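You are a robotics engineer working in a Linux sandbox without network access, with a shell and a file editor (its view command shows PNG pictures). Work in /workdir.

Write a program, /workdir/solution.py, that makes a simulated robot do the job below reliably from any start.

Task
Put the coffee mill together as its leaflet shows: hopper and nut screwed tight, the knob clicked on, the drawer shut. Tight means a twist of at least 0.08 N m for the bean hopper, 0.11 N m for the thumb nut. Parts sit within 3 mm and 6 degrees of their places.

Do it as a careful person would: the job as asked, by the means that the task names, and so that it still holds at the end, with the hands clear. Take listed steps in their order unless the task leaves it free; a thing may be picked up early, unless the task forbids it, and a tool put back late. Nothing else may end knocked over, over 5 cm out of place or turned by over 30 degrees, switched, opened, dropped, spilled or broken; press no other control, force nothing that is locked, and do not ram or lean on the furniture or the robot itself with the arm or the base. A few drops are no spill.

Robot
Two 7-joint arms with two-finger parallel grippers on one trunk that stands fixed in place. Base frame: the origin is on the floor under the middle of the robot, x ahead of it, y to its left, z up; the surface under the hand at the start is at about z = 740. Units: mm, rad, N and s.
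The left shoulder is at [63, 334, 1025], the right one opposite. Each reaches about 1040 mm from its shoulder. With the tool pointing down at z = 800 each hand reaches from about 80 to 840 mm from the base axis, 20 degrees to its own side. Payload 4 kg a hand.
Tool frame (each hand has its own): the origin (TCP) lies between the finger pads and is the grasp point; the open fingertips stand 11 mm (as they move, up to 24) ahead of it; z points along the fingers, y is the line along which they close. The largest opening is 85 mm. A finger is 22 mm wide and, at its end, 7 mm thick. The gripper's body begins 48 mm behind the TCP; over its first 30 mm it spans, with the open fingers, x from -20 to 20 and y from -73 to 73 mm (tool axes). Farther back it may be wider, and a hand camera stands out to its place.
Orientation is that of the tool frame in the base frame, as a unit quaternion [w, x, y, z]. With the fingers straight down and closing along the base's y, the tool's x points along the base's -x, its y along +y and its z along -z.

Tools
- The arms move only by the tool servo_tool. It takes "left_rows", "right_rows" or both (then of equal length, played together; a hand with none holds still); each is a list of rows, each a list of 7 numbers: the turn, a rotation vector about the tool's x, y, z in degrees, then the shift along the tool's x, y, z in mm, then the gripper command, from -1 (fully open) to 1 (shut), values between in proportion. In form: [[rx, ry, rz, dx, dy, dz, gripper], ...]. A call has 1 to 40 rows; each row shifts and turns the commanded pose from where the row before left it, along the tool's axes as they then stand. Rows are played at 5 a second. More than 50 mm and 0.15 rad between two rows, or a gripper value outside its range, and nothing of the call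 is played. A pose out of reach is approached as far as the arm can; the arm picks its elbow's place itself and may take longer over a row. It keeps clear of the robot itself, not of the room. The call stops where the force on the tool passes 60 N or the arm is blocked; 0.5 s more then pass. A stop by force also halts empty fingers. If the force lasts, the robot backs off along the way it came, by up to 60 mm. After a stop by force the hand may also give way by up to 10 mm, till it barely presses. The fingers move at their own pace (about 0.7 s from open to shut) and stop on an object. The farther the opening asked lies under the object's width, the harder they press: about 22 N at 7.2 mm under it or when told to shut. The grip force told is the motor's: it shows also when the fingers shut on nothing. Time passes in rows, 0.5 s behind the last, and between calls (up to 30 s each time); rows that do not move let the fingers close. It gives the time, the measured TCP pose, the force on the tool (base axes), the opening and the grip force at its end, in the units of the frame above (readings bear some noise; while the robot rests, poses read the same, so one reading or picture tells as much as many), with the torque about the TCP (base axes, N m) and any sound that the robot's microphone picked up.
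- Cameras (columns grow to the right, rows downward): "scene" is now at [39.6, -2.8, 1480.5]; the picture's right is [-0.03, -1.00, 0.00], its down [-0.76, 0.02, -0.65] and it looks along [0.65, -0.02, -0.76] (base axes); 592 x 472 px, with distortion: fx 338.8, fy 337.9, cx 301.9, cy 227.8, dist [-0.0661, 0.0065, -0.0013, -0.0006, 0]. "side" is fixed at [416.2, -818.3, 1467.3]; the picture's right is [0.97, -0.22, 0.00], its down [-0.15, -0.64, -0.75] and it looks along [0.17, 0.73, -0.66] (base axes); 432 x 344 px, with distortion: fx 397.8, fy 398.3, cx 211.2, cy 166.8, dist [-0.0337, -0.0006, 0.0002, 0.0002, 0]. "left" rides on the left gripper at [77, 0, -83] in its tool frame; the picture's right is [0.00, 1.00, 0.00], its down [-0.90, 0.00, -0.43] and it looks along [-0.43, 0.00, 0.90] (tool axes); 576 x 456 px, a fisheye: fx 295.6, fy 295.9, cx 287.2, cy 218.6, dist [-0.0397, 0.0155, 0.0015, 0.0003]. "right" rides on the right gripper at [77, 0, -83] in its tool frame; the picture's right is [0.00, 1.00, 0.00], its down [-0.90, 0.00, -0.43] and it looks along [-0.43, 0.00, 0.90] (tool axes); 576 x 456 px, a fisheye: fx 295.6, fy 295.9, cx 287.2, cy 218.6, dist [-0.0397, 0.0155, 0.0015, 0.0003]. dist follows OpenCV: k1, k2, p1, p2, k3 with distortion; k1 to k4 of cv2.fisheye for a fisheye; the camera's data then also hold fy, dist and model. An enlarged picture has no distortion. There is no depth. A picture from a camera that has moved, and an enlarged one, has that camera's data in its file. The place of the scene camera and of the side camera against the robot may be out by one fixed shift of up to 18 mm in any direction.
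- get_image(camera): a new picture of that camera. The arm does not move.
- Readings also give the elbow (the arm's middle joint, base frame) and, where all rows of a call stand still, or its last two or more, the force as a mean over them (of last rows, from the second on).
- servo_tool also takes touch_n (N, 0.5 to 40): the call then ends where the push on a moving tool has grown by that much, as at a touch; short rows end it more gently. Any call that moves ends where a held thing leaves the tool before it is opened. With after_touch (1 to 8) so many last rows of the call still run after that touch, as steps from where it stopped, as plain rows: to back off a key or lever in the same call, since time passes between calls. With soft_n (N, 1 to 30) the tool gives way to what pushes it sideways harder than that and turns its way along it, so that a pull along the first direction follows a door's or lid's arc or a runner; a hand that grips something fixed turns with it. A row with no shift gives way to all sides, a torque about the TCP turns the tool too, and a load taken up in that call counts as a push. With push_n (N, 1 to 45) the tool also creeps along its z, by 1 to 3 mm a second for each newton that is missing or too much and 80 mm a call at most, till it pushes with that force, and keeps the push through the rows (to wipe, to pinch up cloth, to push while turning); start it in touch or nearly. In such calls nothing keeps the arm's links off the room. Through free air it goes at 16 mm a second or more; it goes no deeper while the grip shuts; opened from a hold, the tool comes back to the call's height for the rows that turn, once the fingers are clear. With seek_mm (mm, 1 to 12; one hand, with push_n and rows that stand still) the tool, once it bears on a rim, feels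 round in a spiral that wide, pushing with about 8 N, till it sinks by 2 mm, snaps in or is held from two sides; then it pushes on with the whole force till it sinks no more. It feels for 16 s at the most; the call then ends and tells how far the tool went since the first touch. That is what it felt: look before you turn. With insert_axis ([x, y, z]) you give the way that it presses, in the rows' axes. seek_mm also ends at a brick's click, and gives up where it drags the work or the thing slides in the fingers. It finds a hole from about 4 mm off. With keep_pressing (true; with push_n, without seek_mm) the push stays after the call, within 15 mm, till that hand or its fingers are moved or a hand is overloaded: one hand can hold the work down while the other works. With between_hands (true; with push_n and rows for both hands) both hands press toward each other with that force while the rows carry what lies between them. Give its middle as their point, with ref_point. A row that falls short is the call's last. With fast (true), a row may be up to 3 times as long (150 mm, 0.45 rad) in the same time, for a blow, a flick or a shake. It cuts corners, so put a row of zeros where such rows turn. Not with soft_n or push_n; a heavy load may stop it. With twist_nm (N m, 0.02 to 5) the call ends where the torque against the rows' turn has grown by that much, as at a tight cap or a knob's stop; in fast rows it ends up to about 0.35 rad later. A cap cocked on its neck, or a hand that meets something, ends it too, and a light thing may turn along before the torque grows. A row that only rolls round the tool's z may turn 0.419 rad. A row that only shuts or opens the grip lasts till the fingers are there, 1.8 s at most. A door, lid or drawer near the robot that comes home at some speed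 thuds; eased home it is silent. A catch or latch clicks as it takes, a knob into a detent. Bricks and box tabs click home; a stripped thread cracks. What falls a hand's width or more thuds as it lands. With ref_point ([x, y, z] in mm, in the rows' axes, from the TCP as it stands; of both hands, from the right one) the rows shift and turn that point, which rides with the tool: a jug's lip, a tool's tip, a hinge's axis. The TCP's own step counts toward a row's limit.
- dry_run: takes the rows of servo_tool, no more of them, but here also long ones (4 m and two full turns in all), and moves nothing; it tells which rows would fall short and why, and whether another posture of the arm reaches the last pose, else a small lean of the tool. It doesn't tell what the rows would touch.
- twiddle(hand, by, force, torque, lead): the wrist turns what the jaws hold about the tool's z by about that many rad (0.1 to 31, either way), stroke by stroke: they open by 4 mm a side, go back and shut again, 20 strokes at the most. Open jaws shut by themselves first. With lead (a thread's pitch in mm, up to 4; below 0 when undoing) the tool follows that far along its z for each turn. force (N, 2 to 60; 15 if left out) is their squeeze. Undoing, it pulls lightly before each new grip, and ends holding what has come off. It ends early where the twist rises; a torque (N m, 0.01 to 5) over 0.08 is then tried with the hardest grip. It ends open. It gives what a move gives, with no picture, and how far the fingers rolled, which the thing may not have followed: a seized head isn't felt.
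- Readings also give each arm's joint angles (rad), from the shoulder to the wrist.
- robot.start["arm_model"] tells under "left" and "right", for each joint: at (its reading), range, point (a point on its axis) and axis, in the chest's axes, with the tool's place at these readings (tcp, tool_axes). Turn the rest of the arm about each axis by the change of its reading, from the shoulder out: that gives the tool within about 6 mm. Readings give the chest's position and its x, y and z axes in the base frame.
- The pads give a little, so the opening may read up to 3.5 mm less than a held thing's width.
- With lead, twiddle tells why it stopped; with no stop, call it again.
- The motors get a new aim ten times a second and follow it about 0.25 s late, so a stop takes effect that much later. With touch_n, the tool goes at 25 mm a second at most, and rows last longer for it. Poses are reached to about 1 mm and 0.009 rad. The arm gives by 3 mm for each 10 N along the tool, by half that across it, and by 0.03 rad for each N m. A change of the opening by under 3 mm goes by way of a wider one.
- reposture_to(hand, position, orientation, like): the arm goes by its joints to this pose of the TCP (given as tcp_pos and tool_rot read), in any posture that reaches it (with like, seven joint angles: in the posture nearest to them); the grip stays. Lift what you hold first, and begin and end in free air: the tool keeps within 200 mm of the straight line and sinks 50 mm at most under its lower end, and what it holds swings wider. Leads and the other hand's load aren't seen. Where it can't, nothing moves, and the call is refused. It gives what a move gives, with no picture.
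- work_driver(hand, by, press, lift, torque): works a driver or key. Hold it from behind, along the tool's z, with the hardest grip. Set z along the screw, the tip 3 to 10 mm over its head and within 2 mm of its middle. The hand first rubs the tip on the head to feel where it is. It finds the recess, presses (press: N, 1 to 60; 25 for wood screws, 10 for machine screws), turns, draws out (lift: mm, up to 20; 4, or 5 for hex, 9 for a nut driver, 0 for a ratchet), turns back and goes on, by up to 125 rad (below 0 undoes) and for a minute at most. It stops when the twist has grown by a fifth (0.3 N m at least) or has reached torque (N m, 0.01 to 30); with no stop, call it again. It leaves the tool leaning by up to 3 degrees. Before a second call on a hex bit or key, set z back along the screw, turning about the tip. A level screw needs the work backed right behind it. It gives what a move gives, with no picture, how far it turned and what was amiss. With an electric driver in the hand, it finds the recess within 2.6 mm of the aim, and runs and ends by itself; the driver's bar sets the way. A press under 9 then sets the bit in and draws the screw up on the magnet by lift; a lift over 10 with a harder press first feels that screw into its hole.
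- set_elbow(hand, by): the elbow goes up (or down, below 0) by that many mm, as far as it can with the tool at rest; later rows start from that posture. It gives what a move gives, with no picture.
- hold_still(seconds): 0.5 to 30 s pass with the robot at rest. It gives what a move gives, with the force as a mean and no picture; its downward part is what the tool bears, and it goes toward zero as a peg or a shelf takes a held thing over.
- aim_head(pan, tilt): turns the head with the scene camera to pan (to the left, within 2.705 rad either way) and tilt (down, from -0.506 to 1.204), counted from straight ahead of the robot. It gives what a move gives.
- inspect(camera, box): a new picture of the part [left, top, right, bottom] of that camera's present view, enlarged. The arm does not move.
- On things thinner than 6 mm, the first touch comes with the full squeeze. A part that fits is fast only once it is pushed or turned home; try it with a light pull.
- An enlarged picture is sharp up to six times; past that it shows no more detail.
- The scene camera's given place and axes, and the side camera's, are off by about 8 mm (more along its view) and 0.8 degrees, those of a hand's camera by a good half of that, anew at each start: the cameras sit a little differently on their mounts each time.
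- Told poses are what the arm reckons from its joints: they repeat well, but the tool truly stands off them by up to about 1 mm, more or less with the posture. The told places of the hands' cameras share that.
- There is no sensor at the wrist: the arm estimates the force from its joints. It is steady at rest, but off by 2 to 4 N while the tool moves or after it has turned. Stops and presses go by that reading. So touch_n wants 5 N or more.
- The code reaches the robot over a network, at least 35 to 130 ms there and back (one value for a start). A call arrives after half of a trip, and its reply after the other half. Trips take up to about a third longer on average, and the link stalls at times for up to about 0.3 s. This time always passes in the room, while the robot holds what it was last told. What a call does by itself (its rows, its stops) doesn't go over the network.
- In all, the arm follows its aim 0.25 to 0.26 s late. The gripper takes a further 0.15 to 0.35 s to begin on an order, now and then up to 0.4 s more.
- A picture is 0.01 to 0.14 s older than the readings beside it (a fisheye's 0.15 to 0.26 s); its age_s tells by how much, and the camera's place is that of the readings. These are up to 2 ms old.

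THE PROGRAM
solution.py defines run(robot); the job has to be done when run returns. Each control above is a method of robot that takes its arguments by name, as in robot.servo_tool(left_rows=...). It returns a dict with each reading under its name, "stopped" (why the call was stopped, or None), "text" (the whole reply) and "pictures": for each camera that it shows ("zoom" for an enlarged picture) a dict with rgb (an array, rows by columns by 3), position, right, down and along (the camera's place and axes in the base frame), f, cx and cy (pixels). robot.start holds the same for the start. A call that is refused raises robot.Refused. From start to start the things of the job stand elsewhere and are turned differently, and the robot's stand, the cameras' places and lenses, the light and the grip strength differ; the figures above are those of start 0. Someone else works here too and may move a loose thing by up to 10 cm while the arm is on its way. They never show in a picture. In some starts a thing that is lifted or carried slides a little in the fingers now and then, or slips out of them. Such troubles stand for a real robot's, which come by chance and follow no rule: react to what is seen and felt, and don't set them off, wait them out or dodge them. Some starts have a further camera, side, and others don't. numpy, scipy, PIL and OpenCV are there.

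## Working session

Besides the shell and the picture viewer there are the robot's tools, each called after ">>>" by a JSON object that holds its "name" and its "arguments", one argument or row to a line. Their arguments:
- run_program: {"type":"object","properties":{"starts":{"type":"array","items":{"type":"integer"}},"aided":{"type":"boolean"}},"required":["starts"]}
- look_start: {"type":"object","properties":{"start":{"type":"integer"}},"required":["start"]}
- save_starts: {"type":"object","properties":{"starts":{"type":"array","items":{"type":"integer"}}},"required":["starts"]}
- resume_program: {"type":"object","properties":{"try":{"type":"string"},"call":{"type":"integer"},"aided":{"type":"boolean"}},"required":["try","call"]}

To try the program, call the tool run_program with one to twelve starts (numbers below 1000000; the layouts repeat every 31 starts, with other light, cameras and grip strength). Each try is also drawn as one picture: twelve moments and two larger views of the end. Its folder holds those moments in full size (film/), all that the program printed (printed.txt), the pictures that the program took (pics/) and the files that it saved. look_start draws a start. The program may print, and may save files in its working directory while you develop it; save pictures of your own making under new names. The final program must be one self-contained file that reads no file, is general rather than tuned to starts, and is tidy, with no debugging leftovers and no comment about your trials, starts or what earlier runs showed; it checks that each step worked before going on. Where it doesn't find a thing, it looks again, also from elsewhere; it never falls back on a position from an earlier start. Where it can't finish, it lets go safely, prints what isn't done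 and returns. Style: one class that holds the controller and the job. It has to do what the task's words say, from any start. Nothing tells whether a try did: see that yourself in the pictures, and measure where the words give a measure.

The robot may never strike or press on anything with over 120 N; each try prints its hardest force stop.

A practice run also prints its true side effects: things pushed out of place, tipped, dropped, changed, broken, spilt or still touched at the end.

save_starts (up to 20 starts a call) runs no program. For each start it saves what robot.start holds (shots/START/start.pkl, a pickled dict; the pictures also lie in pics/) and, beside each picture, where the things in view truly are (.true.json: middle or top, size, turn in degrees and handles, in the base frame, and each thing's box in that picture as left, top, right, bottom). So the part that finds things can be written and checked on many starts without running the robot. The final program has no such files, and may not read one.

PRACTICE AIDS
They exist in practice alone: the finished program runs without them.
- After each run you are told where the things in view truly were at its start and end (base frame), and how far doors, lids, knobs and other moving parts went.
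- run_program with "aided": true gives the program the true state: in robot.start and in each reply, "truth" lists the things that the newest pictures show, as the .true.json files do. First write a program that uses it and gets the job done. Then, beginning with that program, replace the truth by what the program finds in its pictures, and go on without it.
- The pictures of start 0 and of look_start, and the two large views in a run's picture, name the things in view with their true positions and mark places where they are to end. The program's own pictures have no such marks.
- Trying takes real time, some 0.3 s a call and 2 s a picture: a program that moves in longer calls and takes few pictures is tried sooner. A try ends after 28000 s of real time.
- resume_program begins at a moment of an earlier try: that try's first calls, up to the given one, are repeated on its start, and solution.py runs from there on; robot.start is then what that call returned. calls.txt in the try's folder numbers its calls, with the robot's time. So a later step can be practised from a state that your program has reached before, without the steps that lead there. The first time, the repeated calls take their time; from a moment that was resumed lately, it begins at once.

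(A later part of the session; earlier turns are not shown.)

```bash
cd /workdir; for s in 5 8 10 3; do echo "=== $s"; awk '/DONE 9/{f=1} f' runs/020_start$s/out.txt | cut -c1-210 | head -70; done
```

```text
=== 5
== DONE 9 fit the crank call 439 clock 893.2 real 1083
locate nut right nut 1.34 [ 514.5 -148.9  748.6] 0 1 <515 -148 749 y-161 t0>
plan nut right direct 905
  last look 0.8 tool 1 lean 0 25.7
  shut 25.5 25.7 26.9 [ 0.  -0.3 -0.2] [-1.1 -0.5  0.1]
  grip nut 0.75 [0.1 0.2 0.1] [-0.4 -0.   0. ] opening 25.5
mill right 1.9 [404.7  -0.4 739.8] -89.6 <404 1 789 y-90 t0>
  measure spindle right 0.69 [ 0.5  0.6 78. ] -43.3 0.9 <405 0 879 y-133 t0>
  grip nut 0.74 [0.1 0.  0. ] [-0.1  0.  -0. ] opening 25.5
  lowered [ 0.6  0.2 -0.7] [ 0.  -0.1  3.9]
  measure nut right 0.73 [ -0.2  -0.7 192.8] 31.7 0.3 <404 1 943 y-129 t0>
mill left 2.07 [405.2   0.4 739.8] -89.5 <404 1 789 y-90 t0>
  crank 0.53 [  0.6  -0.6 172.4] 46.4 1.7 <432 30 924 y46 t2>
  fork left 27.963719753496477
mill right 1.83 [404.2  -0.3 739.7] -89.6 <404 1 789 y-90 t0>
  measure nut right 0.79 [ -0.5  -0.4 193.1] 31.7 0.2 <404 1 943 y-129 t0>
  twiddle nut 16.232 None [ 0.3  0.3 -0.6] <404 1 941 y22 t0> <404 1 789 y-90 t0>
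    TEXT 498 right hand out of reach, approached as far as the arm can: row 5 (row 5: joint 6, 7 at its end (1 is at the shoulder); short by 1.0 mm and 0.122 rad)
  twiddle nut 12.217 None [-1.  -0.8 -9.2] <403 0 939 y41 t0> <403 -1 789 y-88 t0>
    TEXT 500 right hand out of reach, approached as far as the arm can: row 4 (row 4: joint 6, 7 at its end (1 is at the shoulder); short by 1.0 mm and 0.122 rad)
  twiddle nut 9.093 None [ -1.3  -0.6 -15.5] <403 0 938 y-117 t1> <403 -1 789 y-88 t0>
    TEXT 502 right hand out of reach, approached as far as the arm can: row 3 (row 3: joint 6, 7 at its end (1 is at the shoulder); short by 1.0 mm and 0.122 rad)
  twiddle nut 3.019 the twist at the wrist rose to the torque asked for [ -6.5  -6.8 -15.3] <400 -7 938 y75 t2> <398 -8 789 y-82 t0>
  twiddle nut 0.192 the twist at the wrist rose to the torque asked for [  1.8  -2.  -14.5] <399 -6 938 y64 t2> <398 -8 789 y-82 t0>
mill right 1.96 [398.1  -8.9 740. ] -82.5 <398 -8 789 y-82 t0>
  measure nut right 0.73 [ -1.2   0.5 187. ] 38.8 0.1 <399 -7 938 y63 t1>
== DONE 10 fit the nut call 522 clock 1294.5 real 1794
mill left 2.06 [398.7  -9.1 740. ] -82.4 <398 -8 789 y-82 t0>
  crank 0.49 [ -1.    0.9 172.2] 42.3 0.3 <428 20 925 y42 t1>
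  crank off by 10.3 <428 20 925 y42 t1>
locate knob right knob 1.35 [ 497.9 -219.8  759.6] 0 0 <498 -219 760 y-17 t0>
plan knob right direct 1331
  last look 0.91 tool 0 lean 0 32.0
  shut 31.2 32.0 26.6 [-0.2 -0.4  0. ] [ 0.5 -0.7 -0.6]
  grip knob 0.88 [ 0.1  0.1 -0.4] [-0.1 -0.2  0. ] opening 31.2
mill right 2.13 [397.6  -8.7 740. ] -82.3 <398 -8 789 y-82 t0>
  measure crank right 0.57 [ -1.2   1.4 172. ] 42.4 0.5 <428 20 925 y42 t1>
  grip knob 0.84 [ 0.3 -0.  -0.3] [ 0.1  0.  -0. ] opening 31.2
  lowered [-0.2 -0.1 -2.5] [-0.3  0.1  0.1]
  measure knob right 0.82 [-45.8  66.3 180.5] 27.5 0.3 <457 46 941 y10 t0>
mill left 2.13 [398.5  -8.8 740.1] -82.1 <398 -8 789 y-82 t0>
  measure knob left 0.83 [-46.   65.7 181.5] 27.6 0.3 <457 46 941 y10 t0>
  press 12 [ 0.7  0.5 -3.4] [0.5 0.6 0.9] ['stopped', 'text', 'clock', 'chest position', 'chest axes', 'head pan, tilt', 'heard', 'truth', 'pictures'] <458 47 938 y10 t2>
mill left 1.74 [398.   -9.2 739.9] -82.3 <398 -8 789 y-82 t0>
  measure knob left 0.87 [-46.7  66.6 180.5] 27.4 0.7 <457 47 940 y10 t1>
mill left 2.21 [399.4  -8.7 740.1] -82.4 <398 -8 789 y-82 t0>
  measure knob left 0.84 [-46.3  64.8 179.8] 27.2 0.9 <457 47 940 y10 t1>
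  press 18 [ 1.1  0.5 -2.1] [ 1.2 -0.7  0.9] ['stopped', 'text', 'clock', 'chest position', 'chest axes', 'head pan, tilt', 'truth', 'pictures'] <459 47 938 y11 t2>
mill left 1.72 [398.1  -9.1 739.9] -82.3 <398 -8 789 y-82 t0>
  measure knob left 0.81 [-46.1  67.3 179.6] 27.3 1.0 <459 46 939 y11 t1>
mill left 2.26 [398.6  -8.4 740. ] -82.4 <398 -8 789 y-82 t0>
  measure knob left 0.88 [-45.5  66.6 179.7] 27.3 1.0 <459 46 939 y11 t1>
  press 25 [ 2.1  0.2 -2. ] [-2.9  1.1  1.2] ['stopped', 'text', 'clock', 'chest position', 'chest axes', 'head pan, tilt', 'truth', 'pictures'] <460 46 938 y10 t2>
mill left 1.62 [397.6  -9.3 739.9] -82.3 <398 -8 789 y-82 t0>
  measure knob left 0.84 [-44.6  68.6 179.6] 27.4 1.2 <460 45 939 y11 t1>
!! fit the knob the knob does not click on 1528
mill left 2.38 [398.6  -8.8 739.9] -82.4 <398 -8 789 y-82 t0>
  measure knob left 0.86 [-44.3  67.7 179.6] 27.4 1.2 <460 45 939 y11 t1>
  press 12 [ 1.2  0.  -2. ] [0.8 0.6 0.7] ['stopped', 'text', 'clock', 'chest position', 'chest axes', 'head pan, tilt', 'truth', 'pictures'] <461 45 938 y10 t2>
mill left 1.88 [397.7  -9.2 739.8] -82.4 <398 -8 789 y-82 t0>
  measure knob left 0.86 [-44.1  69.  179.9] 27.3 1.2 <460 44 939 y10 t1>
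mill left 2.54 [398.9  -8.9 740. ] -82.4 <398 -8 789 y-82 t0>
  measure knob left 0.8 [-43.8  67.8 179.5] 27.4 1.2 <460 44 939 y10 t1>
  press 18 [ 1.4  0.3 -2. ] [1.  1.3 0.8] ['stopped', 'text', 'clock', 'chest position', 'chest axes', 'head pan, tilt', 'truth', 'pictures'] <462 44 938 y10 t2>
mill left 1.67 [398.   -9.3 739.9] -82.4 <398 -8 789 y-82 t0>
  measure knob left 0.87 [-43.4  69.5 179.6] 27.3 1.1 <461 44 939 y11 t1>
mill left 2.21 [398.6  -8.5 739.9] -82.4 <398 -8 789 y-82 t0>
  measure knob left 0.85 [-42.4  68.9 179.5] 27.4 1.1 <461 44 939 y11 t1>
  press 25 [ 2.8 -0.5 -2.7] [ 0.   3.1 22.9] ['stopped', 'text', 'clock', 'chest position', 'chest axes', 'head pan, tilt', 'truth', 'pictures'] <464 42 937 y10 t3>
mill left 1.72 [398.   -9.4 739.8] -82.4 <398 -8 789 y-82 t0>
=== 8
== DONE 9 fit the crank call 421 clock 843.8 real 1086
locate nut right nut 1.46 [ 497.3 -422.5  752.6] -99 90 <497 -423 753 y-9 t90>
plan nut right staged 860
  last look 0.83 tool 15 lean 75 25.7
  shut 25.7 25.7 23.1 [0.6 0.1 0.3] [ 2.   1.  -1.1]
  grip nut 0.75 [-0.   0.1  0.2] [ 0.  -0.  -0.3] opening 25.7
  grip nut 0.72 [-1.3  0.  -0.7] [0.  0.6 0. ] opening 25.7
  lowered [-0.1  1.4  6.4] [-2.4  0.6  0.2]
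  lowered [0.6 1.4 6.7] [-0.6 -0.9  0.8]
locate nut right nut 1.27 [453.  -27.3 749. ] 0 1 <453 -28 749 y-123 t0>
plan nut left direct 911
  last look 0.82 tool 1 lean 0 25.7
  shut 26.1 25.7 23.3 [ 0.2 -0.1 -0.3] [ 2.  -0.2 -1.4]
!! fit the nut the nut slipped out of the fingers 936
    STOP 467 servo_tool stopped in row 2 (left hand): the held thing left the tool; the commanded pose is now the measured one
  lead nut True False 0.42 [452.3 -27.4 751.1] <452 -27 749 y-124 t0>
locate nut right nut 1.3 [451.9 -27.1 749. ] 0 1 <452 -27 749 y-124 t0>
plan nut left direct 964
  last look 0.83 tool 1 lean 0 25.7
  shut 26.1 25.7 23.0 [ 0.3 -0.2  0.2] [-0.2  1.7 -0.8]
  grip nut 0.75 [ 0.1 -0.  -0.2] [-0.   0.1  0. ] opening 26.1
mill left 2.12 [402.5 139.6 740. ] -90.4 <402 140 789 y-90 t0>
  measure spindle left 0.79 [-0.2 -0.3 79.4] 32.5 0.5 <401 141 879 y-136 t0>
  grip nut 0.76 [ 0.7  0.  -0. ] [-0.   0.4  0. ] opening 25.7
  lowered [ 0.6 -0.5 -0.2] [-3.   1.3  0.9]
  measure nut left 0.77 [ -0.2  -0.9 193.7] 17.5 0.3 <401 140 943 y-110 t0>
mill right 1.7 [401.7 140.5 739.6] -90.1 <402 140 789 y-90 t0>
  crank 0.4 [ -0.3  -0.2 173.3] -46.7 0.7 <429 111 924 y-46 t3>
  fork right 30.0
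mill left 2.1 [402.2 139.2 739.6] -90.3 <402 140 789 y-90 t0>
  measure nut left 0.81 [ -0.2  -0.8 194.5] 17.6 0.2 <401 140 943 y-110 t0>
  twiddle nut 16.406 None [ 0.1  1.2 -2.3] <401 141 941 y34 t0> <402 140 789 y-90 t0>
    TEXT 542 left hand out of reach, approached as far as the arm can: row 5 (row 5: joint 6, 7 at its end (1 is at the shoulder); short by 1.0 mm and 0.122 rad)
  twiddle nut 12.217 None [ 1.2  2.  -3.6] <402 141 939 y62 t0> <402 140 789 y-90 t0>
    TEXT 544 left hand out of reach, approached as far as the arm can: row 4 (row 4: joint 6, 7 at its end (1 is at the shoulder); short by 1.0 mm and 0.122 rad)
  twiddle nut 11.956 None [ 1.   1.1 -5.5] <402 140 938 y86 t1> <402 140 789 y-90 t0>
    TEXT 546 left hand out of reach, approached as far as the arm can: row 6 (row 6: joint 6, 7 at its end (1 is at the shoulder); short by 1.0 mm and 0.122 rad)
  twiddle nut 0.035 the twist at the wrist rose to the torque asked for [-0.4  0.5 -5.9] <401 140 938 y80 t0> <402 140 789 y-90 t0>
  twiddle nut 0.646 the twist at the wrist rose to the torque asked for [-0.1  0.4 -5.4] <402 140 938 y54 t1> <402 140 789 y-90 t0>
mill left 2.31 [402.1 140.  739.7] -90.4 <402 140 789 y-90 t0>
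  measure nut left 0.83 [  0.   -0.3 187.8] 17.5 0.4 <402 140 938 y53 t0>
== DONE 10 fit the nut call 566 clock 1344.2 real 1968
mill left 2.12 [402.1 139.6 739.7] -90.3 <402 140 789 y-90 t0>
  crank 0.53 [  0.3  -0.1 173. ] -49.3 0.3 <428 110 925 y-50 t0>
  crank off by 4.0 <428 110 925 y-50 t0>
locate knob right knob 1.46 [ 645.5 -240.2  768.2] 0 0 <645 -240 768 y-79 t0>
plan knob right direct 1383
  last look 0.91 tool 0 lean 0 32.0
  shut 31.6 32.0 22.6 [0.9 0.4 0.3] [-0.7  0.6  1.8]
  grip knob 0.84 [-0.3  0.2  0.4] [-0.2 -0.3 -0. ] opening 31.6
mill right 1.79 [402.2 140.4 739.6] -90.2 <402 140 789 y-90 t0>
  measure crank right 0.57 [  0.8  -0.6 172.9] -49.1 0.6 <428 110 925 y-50 t0>
  grip knob 0.79 [0.9 0.  1.1] [ 0.4  3.6 -0.1] opening 31.2
  lowered [-0.2 -0.4  9.7] [ 1.2  0.6 -1.4]
  lowered [-0.   0.6  1.9] [ 2.  -2.5  1.5]
  measure knob right 0.72 [ 60.4  52.7 181.4] 25.9 0.2 <455 79 941 y-61 t0>
mill left 2.22 [402.2 139.8 739.6] -90.3 <402 140 789 y-90 t0>
  measure knob left 0.85 [ 60.3  52.7 181.7] 25.8 0.3 <455 79 941 y-61 t0>
  press 12 [ 0.9 -1.3 -3.4] [1.6 1.3 3.6] ['stopped', 'text', 'clock', 'chest position', 'chest axes', 'head pan, tilt', 'heard', 'truth', 'pictures'] <455 79 938 y-61 t2>
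mill left 1.71 [402.7 139.5 740.3] -90.4 <402 140 789 y-90 t0>
  measure knob left 0.85 [ 59.5  52.6 179.3] 25.6 0.5 <455 79 940 y-61 t1>
mill left 2.01 [402.1 139.7 739.4] -90.2 <402 140 789 y-90 t0>
  measure knob left 0.83 [ 60.2  52.8 180.3] 25.8 0.6 <455 79 940 y-61 t1>
  press 18 [ 1.2 -0.7 -2.6] [ 0.3 -0.9  3.7] ['stopped', 'text', 'clock', 'chest position', 'chest axes', 'head pan, tilt', 'truth', 'pictures'] <456 78 938 y-61 t2>
mill left 1.96 [402.5 139.6 740. ] -90.4 <402 140 789 y-90 t0>
  measure knob left 0.87 [ 60.7  53.2 178.6] 25.6 1.1 <455 78 939 y-61 t1>
mill left 1.82 [401.8 139.6 739.5] -90.2 <402 140 789 y-90 t0>
  measure knob left 0.86 [ 60.5  53.7 179.1] 25.8 1.1 <455 78 939 y-61 t1>
  press 25 [ 0.6 -0.3 -1.5] [ 0.9 -1.2  5.2] ['stopped', 'text', 'clock', 'chest position', 'chest axes', 'head pan, tilt', 'truth', 'pictures'] <456 78 937 y-61 t2>
mill left 1.59 [402.6 139.9 740.2] -90.4 <402 140 789 y-90 t0>
=== 10
== DONE 9 fit the crank call 444 clock 931.4 real 1151
locate nut right nut 1.1 [ 704.2 -114.2  756.5] 0 1 <704 -115 757 y-171 t0>
plan nut right direct 951
  last look 0.67 tool 45 lean 45 25.7
  shut 25.5 25.7 21.7 [-0.1 -0.4  0.1] [1.3 1.  2.4]
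  grip nut 0.88 [-0.6 -0.  -0.3] [ 0.2  0.3 -0.3] opening 25.5
mill right 1.61 [380.7  -0.8 739.6] -90.4 <380 -2 789 y-90 t0>
  measure spindle right 0.76 [ 1.1 -0.1 79.3] -36.9 0.5 <380 -1 879 y-133 t0>
  grip nut 0.89 [-0. -0.  0.] [ 0.   0.  -0.1] opening 25.5
  lowered [-0.1  0.2  0. ] [ 0.1 -0.3  0. ]
  measure nut right 0.68 [ -0.1   0.2 193.9] 68.1 0.4 <381 -1 943 y-104 t0>
mill right 1.64 [379.6  -1.6 739.7] -90.1 <380 -2 789 y-90 t0>
  crank 0.42 [ -0.4   0.8 173.1] -43.3 1.4 <410 -29 924 y-43 t3>
  fork right 27.81137124021828
mill left 1.51 [380.5  -0.5 739.9] -90.1 <380 -2 789 y-90 t0>
  measure nut left 0.71 [ -0.5   0.4 193.5] 68.4 0.2 <381 -1 943 y-104 t0>
  twiddle nut 16.232 None [-0.4  0.1 -1.1] <381 -1 941 y52 t0> <380 -2 789 y-90 t0>
    TEXT 505 left hand out of reach, approached as far as the arm can: row 5 (row 5: joint 6, 7 at its end (1 is at the shoulder); short by 1.0 mm and 0.122 rad)
  twiddle nut 15.359 None [  0.7  -0.6 -10.6] <382 -2 939 y-91 t0> <380 -2 789 y-90 t0>
    TEXT 507 left hand out of reach, approached as far as the arm can: row 4 (row 4: joint 6, 7 at its end (1 is at the shoulder); short by 1.0 mm and 0.122 rad)
    STOP 508 twiddle the grip shut on nothing
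  twiddle nut 0.716 the grip shut on nothing [ 20.9   9.9 -19. ] <380 -3 938 y154 t1> <380 -2 789 y-90 t0>
    STOP 510 twiddle the jaws are shut, and hold nothing
  twiddle nut 0.0 the jaws are shut, and hold nothing [  1.1   7.  -17.5] <379 -21 943 y-176 t7> <380 -6 794 y-90 t5>
    STOP 512 twiddle the jaws are shut, and hold nothing
  twiddle nut 0.0 the jaws are shut, and hold nothing [  0.8   6.2 -17.4] <379 -22 943 y-175 t7> <380 -6 794 y-90 t5>
    STOP 514 twiddle the jaws are shut, and hold nothing
  twiddle nut 0.0 the jaws are shut, and hold nothing [  0.2   5.4 -17.1] <379 -22 943 y-174 t7> <380 -6 794 y-90 t5>
mill left 1.8 [380.1  -0.8 739.6] -89.6 <380 -2 789 y-90 t0>
  measure nut left 0.78 [  1.3   0.  189.2] 68.9 0.1 <380 -3 938 y-174 t1>
!! fit the nut the nut is not screwed home 1277
mill right 2.07 [379.6  -2.1 739.8] -89.5 <380 -2 789 y-90 t0>
  crank 0.45 [  0.7   0.5 172.4] -45.3 0.4 <408 -32 924 y-45 t2>
  fork right 30.0
mill left 1.81 [379.7  -0.8 739.7] -89.7 <380 -2 789 y-90 t0>
  measure nut left 0.76 [  1.2   0.5 188.7] 68.8 0.4 <380 -3 938 y-174 t1>
  twiddle nut 9.46 the twist at the wrist rose to the torque asked for [ 0.9  0.5 -0.4] <381 -3 938 y-25 t2> <380 -2 789 y-90 t0>
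    TEXT 557 left hand out of reach, approached as far as the arm can: row 7 (row 7: joint 6, 7 at its end (1 is at the shoulder); short by 1.0 mm and 0.052 rad)
  twiddle nut 0.175 the twist at the wrist rose to the torque asked for [ 0.5  0.5 -0.1] <382 -3 938 y-25 t2> <380 -2 789 y-90 t0>
mill left 1.55 [381.1  -0.6 739.8] -89.8 <380 -2 789 y-90 t0>
  measure nut left 0.77 [  1.4  -0.5 188.4] 68.8 0.4 <381 -3 938 y-13 t1>
== DONE 10 fit the nut call 576 clock 1437.9 real 2071
mill right 2.09 [379.5  -2.1 739.6] -89.6 <380 -2 789 y-90 t0>
  crank 0.41 [  0.6   0.5 172.7] -47.9 0.5 <407 -33 925 y-48 t1>
  crank off by 3.4 <407 -33 925 y-48 t1>
locate knob right knob 1.38 [ 583.8 -347.3  760.1] 0 0 <584 -348 760 y-97 t0>
plan knob right direct 1472
  last look 0.88 tool 0 lean 0 32.0
  shut 31.5 32.0 22.2 [-0.3  0.3  0.5] [-0.5 -0.3  0. ]
  grip knob 0.86 [-0.  -0.1 -0.2] [-0.7  0.5  0. ] opening 31.5
mill right 2.02 [379.7  -2.1 739.8] -89.6 <380 -2 789 y-90 t0>
  measure crank right 0.52 [  1.1   1.  171.7] -47.8 0.5 <407 -33 925 y-48 t1>
  grip knob 0.82 [ 0.1 -0.  -0. ] [-0.1 -0.1  0. ] opening 31.5
  lowered [-0.3 -0.4 -3.2] [-1.3  1.5  0.3]
  measure knob right 0.77 [ 60.7  54.4 180.4] 42.3 0.7 <435 -63 941 y-55 t1>
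mill right 1.97 [379.7  -1.4 740. ] -89.5 <380 -2 789 y-90 t0>
  measure knob right 0.84 [ 61.4  54.1 180.2] 42.3 1.0 <435 -63 941 y-55 t1>
  press 12 [ 1.6  0.4 -2.7] [-0.1 -0.2  2.4] ['stopped', 'text', 'clock', 'chest position', 'chest axes', 'head pan, tilt', 'heard', 'truth', 'pictures'] <435 -63 938 y-56 t2>
mill right 2.03 [379.8  -2.1 739.8] -89.6 <380 -2 789 y-90 t0>
  measure knob right 0.84 [ 60.   54.2 179.2] 42.2 1.0 <435 -62 939 y-56 t1>
mill right 1.8 [379.8  -1.6 740.1] -89.7 <380 -2 789 y-90 t0>
  measure knob right 0.84 [ 60.6  54.2 179.1] 42.1 0.9 <435 -62 939 y-56 t1>
  press 18 [ 1.2 -0.7 -1.5] [ 1.7 -1.8  2.3] ['stopped', 'text', 'clock', 'chest position', 'chest axes', 'head pan, tilt', 'truth', 'pictures'] <435 -63 938 y-56 t2>
mill right 2.15 [379.8  -2.1 739.7] -89.6 <380 -2 789 y-90 t0>
  measure knob right 0.85 [ 60.2  54.2 179.5] 42.2 0.9 <435 -62 939 y-57 t1>
mill right 1.88 [379.7  -1.5 739.8] -89.6 <380 -2 789 y-90 t0>
  measure knob right 0.82 [ 60.7  54.2 178.8] 42.2 1.0 <435 -62 939 y-57 t1>
  press 25 [ 2.6 -0.3 -1.1] [-0.5  0.5  2.6] ['stopped', 'text', 'clock', 'chest position', 'chest axes', 'head pan, tilt', 'truth', 'pictures'] <436 -62 938 y-57 t2>
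mill right 2.23 [379.8  -1.9 739.7] -89.6 <380 -2 789 y-90 t0>
  measure knob right 0.8 [ 59.6  54.8 179.5] 42.2 1.0 <435 -62 939 y-57 t1>
=== 3
== DONE 9 fit the crank call 399 clock 803.8 real 988
locate nut right nut 1.11 [510.9 -78.6 749. ] 0 0 <511 -79 749 y-94 t0>
plan nut right direct 823
  last look 0.8 tool 0 lean 0 25.7
  shut 25.6 25.7 32.7 [-0.6  0.2 -0.5] [ 0.2  0.6 -1.6]
  grip nut 0.74 [ 0.   0.1 -0.2] [-0.3  0.4  0. ] opening 25.6
mill right 1.84 [401.   60.6 739.8] -89.4 <401 60 789 y-89 t0>
  measure spindle right 0.68 [-1.  -0.9 78.7] -33.2 0.3 <400 61 879 y-135 t0>
  grip nut 0.75 [ 0.2 -0.1 -0.2] [ 0.   0.3 -0. ] opening 25.6
  lowered [ 0.  -0.3  0. ] [2.3 0.1 3.2]
  measure nut right 0.54 [ -1.1  -0.4 193.3] 11.8 0.3 <401 61 943 y-82 t0>
mill left 2.23 [400.7  60.9 739.6] -89.4 <401 60 789 y-89 t0>
  crank 0.39 [ -1.2  -0.6 171.8] 44.7 1.7 <429 90 924 y45 t3>
  fork left 27.0
mill right 1.54 [400.8  61.1 739.6] -89.7 <401 60 789 y-89 t0>
  measure nut right 0.66 [ -0.6   0.4 193.4] 11.5 0.5 <401 61 943 y-82 t0>
  twiddle nut 15.882 None [-0.3 -0.4 -2.9] <401 61 941 y93 t0> <401 61 789 y-89 t0>
    TEXT 464 right hand out of reach, approached as far as the arm can: row 5 (row 5: joint 6, 7 at its end (1 is at the shoulder); short by 1.0 mm and 0.07 rad)
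  twiddle nut 5.952 None [ -1.2  -9.  -13.9] <398 54 940 y173 t0> <398 54 789 y-84 t0>
    TEXT 466 right hand out of reach, approached as far as the arm can: row 1 (row 1: joint 6, 7 at its end (1 is at the shoulder); short by 2.0 mm and 0.122 rad)
  twiddle nut 9.093 None [ -5.3 -13.6 -15.8] <395 48 940 y37 t1> <396 49 789 y-81 t0>
    TEXT 468 right hand out of reach, approached as far as the arm can: row 3 (row 3: joint 6, 7 at its end (1 is at the shoulder); short by 2.0 mm and 0.122 rad)
    STOP 469 twiddle the grip shut on nothing
  twiddle nut 0.0 the grip shut on nothing [ -8. -13. -10.] <416 52 944 y132 t7> <401 50 794 y-81 t5>
    STOP 471 twiddle the grip shut on nothing
  twiddle nut 0.017 the grip shut on nothing [-16.5 -13.3 -12.6] <409 45 940 y42 t1> <408 43 789 y-72 t0>
    STOP 473 twiddle the jaws are shut, and hold nothing
  twiddle nut 0.0 the jaws are shut, and hold nothing [ -3.    3.7 -13.5] <410 42 940 y-87 t2> <408 43 789 y-72 t0>
mill right 1.64 [407.5  46.  739.9] -71.6 <408 43 789 y-72 t0>
  measure nut right 0.7 [  2.1   0.1 189.2] 29.7 0.6 <408 44 939 y-97 t1>
!! fit the nut the nut is not screwed home 1209
mill left 2.22 [408.5  43.6 740.1] -71.7 <408 43 789 y-72 t0>
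  crank 0.46 [ -2.1  -0.2 171.8] 124.2 1.8 <386 78 925 y124 t2>
  fork left 21.0
mill right 1.78 [407.9  43.4 739.8] -72.0 <408 43 789 y-72 t0>
  measure nut right 0.78 [ -0.8   0.7 189.1] 29.2 0.9 <408 44 939 y-97 t1>
  twiddle nut 14.835 the twist at the wrist rose to the torque asked for [-1.9  0.1 -1.1] <407 45 938 y96 t2> <408 43 789 y-72 t0>
  twiddle nut 0.035 the twist at the wrist rose to the torque asked for [-1.1  0.7 -0.6] <407 45 938 y88 t2> <408 43 789 y-72 t0>
mill right 1.87 [408.2  43.2 739.7] -71.8 <408 43 789 y-72 t0>
  measure nut right 0.72 [ -1.2  -1.1 188. ] 29.6 1.1 <407 44 938 y93 t1>
== DONE 10 fit the nut call 534 clock 1387.1 real 1920
mill left 1.88 [407.8  44.1 740.2] -71.6 <408 43 789 y-72 t0>
  crank 0.43 [ -1.4  -0.5 171.4] 119.0 0.8 <388 79 925 y119 t1>
  crank off by 34.4 <388 79 925 y119 t1>
mill left 1.17 [407.1  43.2 740.1] -72.4 <408 43 789 y-72 t0>
  crank 0.23 [ -1.3  -0.  171.6] 153.3 0.2 <373 62 925 y153 t0>
!! fit the knob the crank was not seen on the mill 1432
mill left 2.08 [407.6  43.7 739.6] -71.8 <408 43 789 y-72 t0>
  crank 0.23 [ -1.6  -0.4 171. ] 154.3 0.6 <373 62 925 y153 t0>
!! fit the knob the crank was not seen on the mill 1452
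mill left 2.26 [407.7  43.8 739.8] -71.8 <408 43 789 y-72 t0>
  crank 0.32 [ -0.2  -0.6 171.5] 153.0 0.2 <373 62 925 y153 t0>
  crank off by 0.3 <373 62 925 y153 t0>
locate knob right knob 1.15 [ 659.2 -145.4  767.7] 0 0 <659 -146 768 y74 t0>
plan knob right direct 1492
  last look 0.88 tool 0 lean 0 32.0
  shut 31.6 32.0 32.6 [ 0.  -0.2 -0.1] [ 0.9  0.3 -1.4]
  grip knob 0.86 [-0.4  0.1 -0.4] [-0.6 -0.1  0. ] opening 31.6
mill right 2.02 [408.1  43.4 739.8] -71.5 <408 43 789 y-72 t0>
  measure crank right 0.62 [ -0.5   0.3 172.7] 153.1 0.5 <373 62 925 y153 t0>
  grip knob 0.8 [ 0.1 -0.1 -0.1] [ 0.1 -0.2  0. ] opening 31.6
  lowered [ 0.3  0.7 -3.1] [0.9 0.5 0.6]
  measure knob right 0.56 [-57.3 -54.7 181.3] 33.1 0.5 <338 81 941 y107 t0>
mill left 2.15 [407.5  44.1 739.9] -71.8 <408 43 789 y-72 t0>
  measure knob left 0.78 [-56.7 -55.1 182.1] 32.8 0.2 <338 81 941 y107 t0>
  press 12 [-0.6  0.6 -2.9] [-1.   1.3  1.2] ['stopped', 'text', 'clock', 'chest position', 'chest axes', 'head pan, tilt', 'heard', 'truth', 'pictures'] <337 80 940 y107 t1>
mill left 2.0 [407.7  43.6 739.9] -71.7 <408 43 789 y-72 t0>
  measure knob left 0.74 [-57.1 -55.5 181. ] 32.9 0.0 <337 80 940 y107 t0>
mill left 2.26 [407.4  44.1 739.9] -71.9 <408 43 789 y-72 t0>
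  measure knob left 0.74 [-56.6 -55.6 180.8] 32.8 0.2 <337 80 940 y107 t0>
```

```bash
cd /workdir; ls runs/020_start5; grep -n -i "heard\|click" -r runs/020_start5/*.txt | head; grep -n -i "heard" -r runs/*/out.txt runs/*/printed.txt | cut -c1-200 | grep -v "'heard'" | head; sed -n 495,505p runs/020_start5/calls.txt | cut -c1-250
```

```text
calls.txt
film
film.png
out.txt
pics
printed.txt
solution.py
state_1.pkl
state_10.pkl
state_2.pkl
state_3.pkl
state_4.pkl
state_5.pkl
state_6.pkl
state_7.pkl
state_8.pkl
state_9.pkl
views.pkl
runs/020_start5/out.txt:166:  press 12 [ 0.7  0.5 -3.4] [0.5 0.6 0.9] ['stopped', 'text', 'clock', 'chest position', 'chest axes', 'head pan, tilt', 'heard', 'truth', 'pictures'] <458 47 938 y10 t2>
runs/020_start5/out.txt:179:!! fit the knob the knob does not click on 1528
runs/020_start5/out.txt:195:!! fit the knob the knob does not click on 1670
runs/020_start5/out.txt:211:!! fit the knob the knob does not click on 1818
runs/020_start5/out.txt:227:!! fit the knob the knob does not click on 1970
runs/020_start5/out.txt:243:!! fit the knob the knob does not click on 2110
runs/020_start5/printed.txt:2:fit the knob: the knob does not click on
runs/020_start5/printed.txt:3:fit the knob: the knob does not click on
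runs/020_start5/printed.txt:4:fit the knob: the knob does not click on
runs/020_start5/printed.txt:5:fit the knob: the knob does not click on
runs/019_start0/out.txt:68:    TEXT 254 heard: thud
495 999.1 s servo_tool
496 1002.0 s servo_tool
497 1068.9 s twiddle
498 1070.7 s servo_tool
499 1135.0 s twiddle
500 1136.5 s servo_tool
501 1198.1 s twiddle
502 1199.4 s servo_tool
503 1252.1 s twiddle
504 1254.4 s servo_tool
505 1266.3 s twiddle
```

```bash
cd /workdir; for s in 9 17 14; do echo "=== $s"; cat runs/020_start$s/out.txt | cut -c1-190 | tail -62; done
```

```text
=== 9
  shut 28.9 30.0 44.0 [ 0.2 -0.2 -0.3] [ 0.9 -0.7  2. ]
  grip hopper 0.62 [ 0.3 -0.   0.3] [-0.1 -0.1  0.1] opening 28.9
mill left 1.92 [ 363.5 -119.7  739.9] -89.9 <364 -120 789 y-90 t0>
  grip hopper 0.56 [-0.   0.  -0.2] [-0.1  0.1 -0.1] opening 28.9
  lowered [ 0.1  0.2 -0.7] [0.3 2.  2.1]
  measure hopper left 0.61 [-1.  -0.3 91. ] 104.7 0.4 <364 -120 865 y-75 t0>
mill right 2.03 [ 364.2 -120.2  739.6] -90.0 <364 -120 789 y-90 t0>
  measure hopper right 0.63 [-0.2  0.  91.1] 104.8 0.1 <364 -120 865 y-75 t0>
  twiddle hopper 9.18 the twist at the wrist rose to the torque asked for [-0.2 -0.1 -4.5] <364 -120 859 y107 t0> <364 -120 789 y-90 t0>
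  twiddle hopper 0.035 the twist at the wrist rose to the torque asked for [-0.3  0.  -4.1] <364 -120 859 y106 t0> <364 -120 789 y-90 t0>
mill right 1.76 [ 364.7 -120.   739.8] -89.9 <364 -120 789 y-90 t0>
  measure hopper right 0.59 [-0.4 -0.5 84.4] 106.3 0.2 <364 -120 859 y106 t0>
== DONE 6 fit the hopper call 316 clock 675.6 real 883
locate bush right bush 1.39 [451.4  -5.9 751.7] 0 0 <451 -6 752 y60 t0>
plan bush right direct 688
  last look 0.93 tool 0 lean 0 25.9
  shut 26.1 25.9 44.0 [ 0.1 -0.1 -0.7] [ 0.2 -0.9  1.5]
  grip bush 0.87 [ 0.1 -0.  -0.7] [-0.2 -0.4 -0. ] opening 26.1
mill right 1.86 [ 364.3 -119.9  739.9] -90.0 <364 -120 789 y-90 t0>
  measure spindle right 0.79 [-0.4 -0.6 79.2] 43.7 0.2 <364 -120 879 y-45 t0>
  grip bush 0.82 [ 0.1  0.  -0.2] [0.  0.1 0. ] opening 26.1
  lowered [0.2 0.1 0.4] [-1.3  1.5  2.1]
  measure bush right 0.75 [ -0.2  -0.3 139. ] -16.3 0.4 <364 -119 891 y43 t0>
== DONE 7 fit the bush call 351 clock 736.0 real 958
locate setter right setter 1.37 [ 629.1 -264.7  760.7] 0 0 <629 -265 761 y-90 t0>
plan setter right direct 747
  last look 0.75 tool 0 lean 0 37.4
  shut 37.8 37.4 43.4 [ 0.1 -0.2  0.3] [-1.  -0.4  0.6]
  grip setter 0.66 [-0.5  0.   0.1] [ 0.4 -0.3 -0.2] opening 37.8
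mill right 2.05 [ 364.6 -119.9  739.7] -89.9 <364 -120 789 y-90 t0>
  measure spindle right 0.73 [ 0.1 -1.3 79. ] 44.3 0.2 <364 -120 879 y-45 t0>
  grip setter 0.68 [-0.  -0.   0.1] [ 0.1 -0.5  0.1] opening 37.8
  lowered [ 0.9  0.2 -0.2] [ 0.7 -1.5  2.3]
  measure setter right 0.75 [ -0.3   0.2 162.2] 44.6 0.4 <364 -119 907 y-45 t0>
== DONE 8 fit the setter call 386 clock 798.7 real 1025
locate crank right crank 1.42 [ 466.  -171.7  751.9] 95 90 <466 -172 752 y95 t90>
plan crank right staged 811
  last look 0.54 tool 0 lean 90 8.2
!! fit the crank the fingers met something beside the crank 826
locate crank right crank 0.83 [ 468.1 -171.8  751.9] 98 92 <466 -172 752 y95 t90>
plan crank right staged 842
  last look 0.44 tool 2 lean 90 8.2
!! fit the crank the fingers met something beside the crank 857
locate crank right crank 0.77 [ 469.6 -172.1  752.1] 99 93 <466 -172 752 y95 t90>
plan crank right staged 875
  last look 0.37 tool 12 lean 105 8.2
  shut 8.2 8.2 43.8 [ 0.3 -0.5 -0.3] [ 0.4  0.3 -0.4]
  grip crank 0.37 [-1.3 -0.1 -0.5] [ 0.1 -3.4 -0.9] opening 8.2
  grip crank 0.3 [-0.1  0.2  0.1] [ 0.1 -0.3  0. ] opening 8.2
  lowered [ 0.4  0.1 -0.2] [-1.2 -1.2  1. ]
locate crank left crank 1.3 [660.2  31.4 752.4] -171 90 <661 31 752 y-171 t90>
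plan crank right staged 926
  last look 0.5 tool 74 lean 15 8.2
!! fit the crank the fingers met something beside the crank 961
locate crank left crank 1.34 [659.9  31.5 752.2] -171 90 <661 31 752 y-171 t90>
plan crank right staged 984
  last look 0.48 tool 73 lean 15 8.2
!! fit the crank the fingers met something beside the crank 1018
locate crank left crank 1.34 [659.9  31.1 752. ] -171 89 <661 31 752 y-171 t90>
plan crank right staged 1042
  last look 0.47 tool 73 lean 15 8.2
!! fit the crank the fingers met something beside the crank 1075
=== 17
  grip setter 0.66 [ 0.1  0.  -0.3] [ 0.1 -0.2 -2.7] opening 37.7
  lowered [-0.  -0.9 -0.6] [0.1 1.6 4.3]
  measure setter right 0.7 [ -0.8  -0.9 162.5] 45.8 0.1 <420 62 907 y-44 t0>
== DONE 8 fit the setter call 404 clock 801.5 real 1015
locate crank right crank 1.14 [746.8 -89.9 760.9] 84 1 <747 -91 761 y84 t0>
plan crank right staged 830
  last look 0.58 tool 16 lean 15 8.2
  shut 7.6 8.2 23.2 [ 0.  -0.2  0.8] [-1.5  0.3  0.7]
  grip crank 0.44 [-0.3 -0.1 -0.4] [0.3 1.4 0.1] opening 7.6
  grip crank 0.46 [-0.3  0.   0.1] [-0.2 -0.3  0.1] opening 7.6
  lowered [0.6 0.6 0.5] [-0.6 -0.2 -0.9]
locate crank right crank 1.29 [ 420.5 -209.   752.7] -66 0 <420 -209 753 y-66 t0>
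plan crank right direct 883
  last look 0.65 tool 0 lean 0 23.8
  shut 23.9 23.8 22.5 [-0.1 -0.5 -0.2] [ 0.5 -0.4 -1.7]
  grip crank 0.43 [ 0.6 -0.2  0.1] [0.3 0.3 0.5] opening 23.9
mill right 1.69 [420.4  61.5 739.7] -89.9 <421 61 789 y-90 t0>
  measure spindle right 0.6 [-1.1 -0.1 78.8] 44.9 0.2 <420 62 879 y-135 t0>
  grip crank 0.28 [4.3 0.2 7.1] [ -0.2 -16.8  -0.6] opening 23.9
  grip crank 0.21 [-0.2 -0.  -0.3] [-0.1  0.2 -0.1] opening 23.9
!! fit the crank the crank does not sit in the fingers as it should 932
  lowered [-0.5 -1.1 -2.7] [-0.3  1.4  0.2]
locate crank left crank 1.22 [417.8 264.  753.8] 78 1 <418 264 753 y78 t0>
plan crank left direct 963
  last look 0.66 tool 1 lean 0 23.8
  shut 23.9 23.8 22.8 [ 0.1 -0.6 -0.4] [ 0.1 -0.2  0.4]
  grip crank 0.46 [ 0.7 -0.1 -0.1] [ 0.4  0.  -0.1] opening 23.9
mill left 0.3 [409.9  69.7 740. ] -87.8 <420 -77 803 y89 t94>
mill left 0.3 [410.3  69.3 740. ] -88.5 <420 -77 803 y89 t94>
mill left 0.51 [414.3 -84.5 740. ] -91.2 <420 -77 803 y89 t94>
!! fit the crank the mill was not found 1004
  lowered [ 0.1 -0.   1.6] [-1.  -1.   0.7]
locate crank left crank 1.26 [449.4 210.4 753.1] 134 1 <450 211 753 y134 t0>
plan crank left direct 1033
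  last look 0.56 tool 1 lean 0 23.8
  shut 23.9 23.8 22.6 [0.2 0.2 0.4] [-0.6 -1.4 -1. ]
  grip crank 0.54 [ 0.7 -0.2  0.1] [ 0.5 -0.5 -0.2] opening 23.9
mill left 0.67 [413.8 -91.5 740. ] -90.3 <420 -77 803 y89 t94>
mill left 0.67 [414.1 -91.9 740. ] -92.7 <420 -77 803 y89 t94>
mill left 0.48 [ 442.5 -103.2  740. ] -87.6 <420 -77 803 y89 t94>
!! fit the crank the mill was not found 1072
  lowered [0.1 0.2 1. ] [0.3 0.  0.4]
locate crank left crank 1.28 [509.4 120.1 753.8] 132 1 <510 121 753 y133 t0>
plan crank left direct 1102
  last look 0.66 tool 1 lean 0 23.8
  shut 23.9 23.8 23.0 [ 0.4  0.4 -0.1] [ 1.1 -0.8 -1.7]
  grip crank 0.5 [ 0.6 -0.1  0.1] [ 0.1 -0.1  0.3] opening 23.9
mill left 0.48 [ 442.5 -103.5  740. ] -87.1 <420 -77 803 y89 t94>
mill left 0.56 [442.8 -92.9 740. ] -92.0 <420 -77 803 y89 t94>
mill left 0.51 [ 444.7 -102.3  740. ] -89.7 <420 -77 803 y89 t94>
!! fit the crank the mill was not found 1141
  lowered [-0.4 -0.1  1.1] [ 0.4 -0.9 -0.5]
locate crank left crank 1.31 [448.9 210.5 753.8] 162 1 <450 211 753 y162 t0>
plan crank left direct 1170
  last look 0.69 tool 1 lean 0 23.8
  shut 23.9 23.8 22.9 [0.6 0.7 0.3] [-1.2  0.   0.4]
  grip crank 0.55 [ 0.6 -0.2  0.3] [-0.1 -0.3  0. ] opening 23.9
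mill left 0.54 [444.8 -98.  740. ] -89.2 <420 -77 803 y89 t94>
mill left 0.42 [444.4 -98.5 740. ] -88.9 <420 -77 803 y89 t94>
mill left 0.47 [ 449.4 -102.6  740. ] -85.0 <420 -77 803 y89 t94>
!! fit the crank the mill was not found 1210
  lowered [-0.6  0.4  1.2] [ 1.  -0.2  1.1]
=== 14
plan case left direct 126
  last look 0.6 tool 0 lean 0 53.8
  shut 53.6 53.8 24.2 [ 0.3  0.4 -0. ] [-1.  -0.7  0.7]
  grip case 0.52 [ 0.9 -0.  -0.3] [-0.2 -3.1  0.3] opening 53.6
  grip case 0.54 [ 0.2 -0.   0.6] [ 0.  -3.   0.3] opening 53.6
  grip case 0.53 [-0.1 -0.   0.1] [-0.2 -0.1  0. ] opening 53.6
  lowered [ 0.6 -0.2  0.5] [ 1.   1.5 -4.4]
  true up left -0.08 [36.9 40.4 44.1 43.7 45.6 50.  49.8 44.3 37.2 36.4 31.5 32.8 30.3]
  true up left -0.14 [31.7 32.1 32.2 36.3 40.2 55.6 50.5 42.  36.3 32.2 34.2 35.5 32.1]
  true up right 0.51 [23.2 24.6 25.9 28.6 30.8 32.8 34.6 35.8 40.2 45.1 44.1 43.9 41.5]
  true up right -0.02 [25.4 30.4 31.4 33.6 36.8 43.4 45.4 40.  32.9 28.8 28.9 25.1 24.2]
case stands 1.18 [420.1   0.8 740.2] -90.0 <419 0 789 y-90 t0>
== DONE 2 fit the case call 111 clock 201.0 real 313
locate drawer left drawer 1.27 [741.9 214.4 773.4] -63 0 <741 213 774 y-63 t0>
plan drawer left direct 222
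  last look 0.72 tool 0 lean 0 8.0
  shut 8.1 8.0 25.0 [-0.2 -0.1 -0.1] [1.5 1.3 0.7]
  grip drawer 0.55 [-0.2 -0.1 -0.2] [-0.  -0.2 -0. ] opening 8.1
mill left 2.08 [420.1   0.9 740. ] -89.9 <419 0 789 y-90 t0>
    STOP 133 servo_tool stopped in row 14 (left hand): the held thing left the tool; the commanded pose is now the measured one
!! fit the drawer the drawer slipped out of the fingers 249
  lead drawer True False 0.16 [261.3 -27.1 766.1] <269 -15 786 y126 t90>
locate drawer right drawer 0.54 [266.  -17.3 774.5] 126 13 <269 -15 786 y126 t90>
  lead drawer True False 0.14 [249.   -6.7 765.7] <269 -15 786 y126 t90>
  lead drawer True True 0.18 [252.4  -1.7 773.9] <269 -15 786 y126 t90>
locate drawer right drawer 0.63 [260.6 -11.1 765.6] 126 1 <269 -15 786 y126 t90>
  lead drawer True True 0.14 [247.7 -10.4 766.1] <269 -15 786 y126 t90>
  lead drawer False False 0.14 [256.  -18.3 765.9] <269 -15 786 y126 t90>
  lead drawer False False 0.11 [247.1  -4.6 767.8] <269 -15 786 y126 t90>
  lead drawer False True 0.19 [260.  -16.5 766.9] <269 -15 786 y126 t90>
locate drawer right drawer 0.63 [257.3  -6.5 772.7] 126 11 <269 -15 786 y126 t90>
  lead drawer False True 0.15 [259.3 -21.4 765.8] <269 -15 786 y126 t90>
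!! fit the drawer the drawer was not found 346
  lead drawer True False 0.14 [256.8 -16.6 765.7] <269 -15 786 y126 t90>
  lead drawer True False 0.12 [260.6 -16.9 774.2] <269 -15 786 y126 t90>
  lead drawer True True 0.11 [265.4 -16.6 774.7] <269 -15 786 y126 t90>
  lead drawer True True 0.11 [261.5 -12.1 766.1] <269 -15 786 y126 t90>
  lead drawer False False 0.15 [259.9 -24.8 765.3] <269 -15 786 y126 t90>
  lead drawer False False 0.11 [272.  -12.5 773.2] <269 -15 786 y126 t90>
  lead drawer False True 0.16 [258.6  -9.8 773.9] <269 -15 786 y126 t90>
locate drawer right drawer 0.6 [255.8  -4.9 774.4] 126 13 <269 -15 786 y126 t90>
  lead drawer False True 0.12 [259.6 -13.5 773. ] <269 -15 786 y126 t90>
!! fit the drawer the drawer was not found 414
  lead drawer True False 0.16 [240.   -5.3 774.6] <269 -15 786 y126 t90>
locate drawer right drawer 0.46 [243.8   3.1 773. ] 126 1 <269 -15 786 y126 t90>
  lead drawer True False 0.11 [243.1  -4.5 774.2] <269 -15 786 y126 t90>
  lead drawer True True 0.15 [239.5  -6.  774.2] <269 -15 786 y126 t90>
  lead drawer True True 0.13 [242.   -9.7 774.3] <269 -15 786 y126 t90>
  lead drawer False False 0.09 [276.9  -9.1 765.6] <269 -15 786 y126 t90>
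  lead drawer False False 0.09 [271.1 -26.1 774.2] <269 -15 786 y126 t90>
  lead drawer False True 0.11 [268.8 -28.1 782.1] <269 -15 786 y126 t90>
  lead drawer False True 0.07 [319.    4.9 774.9] <269 -15 786 y126 t90>
!! fit the drawer the drawer was not found 485
  lead drawer True False 0.12 [251.8   2.8 765.3] <269 -15 786 y126 t90>
  lead drawer True False 0.11 [256.9 -17.5 773.2] <269 -15 786 y126 t90>
  lead drawer True True 0.13 [240.2  -5.  773.8] <269 -15 786 y126 t90>
  lead drawer True True 0.11 [256.7 -17.5 773.5] <269 -15 786 y126 t90>
  lead drawer False False 0.08 [307.6  14.3 774.3] <269 -15 786 y126 t90>
  lead drawer False False 0.07 [315.9   5.7 774.2] <269 -15 786 y126 t90>
  lead drawer False True 0.07 [319.4  13.  786.8] <269 -15 786 y126 t90>
  lead drawer False True 0.07 [316.1   5.7 774.4] <269 -15 786 y126 t90>
!! fit the drawer the drawer was not found 537
```

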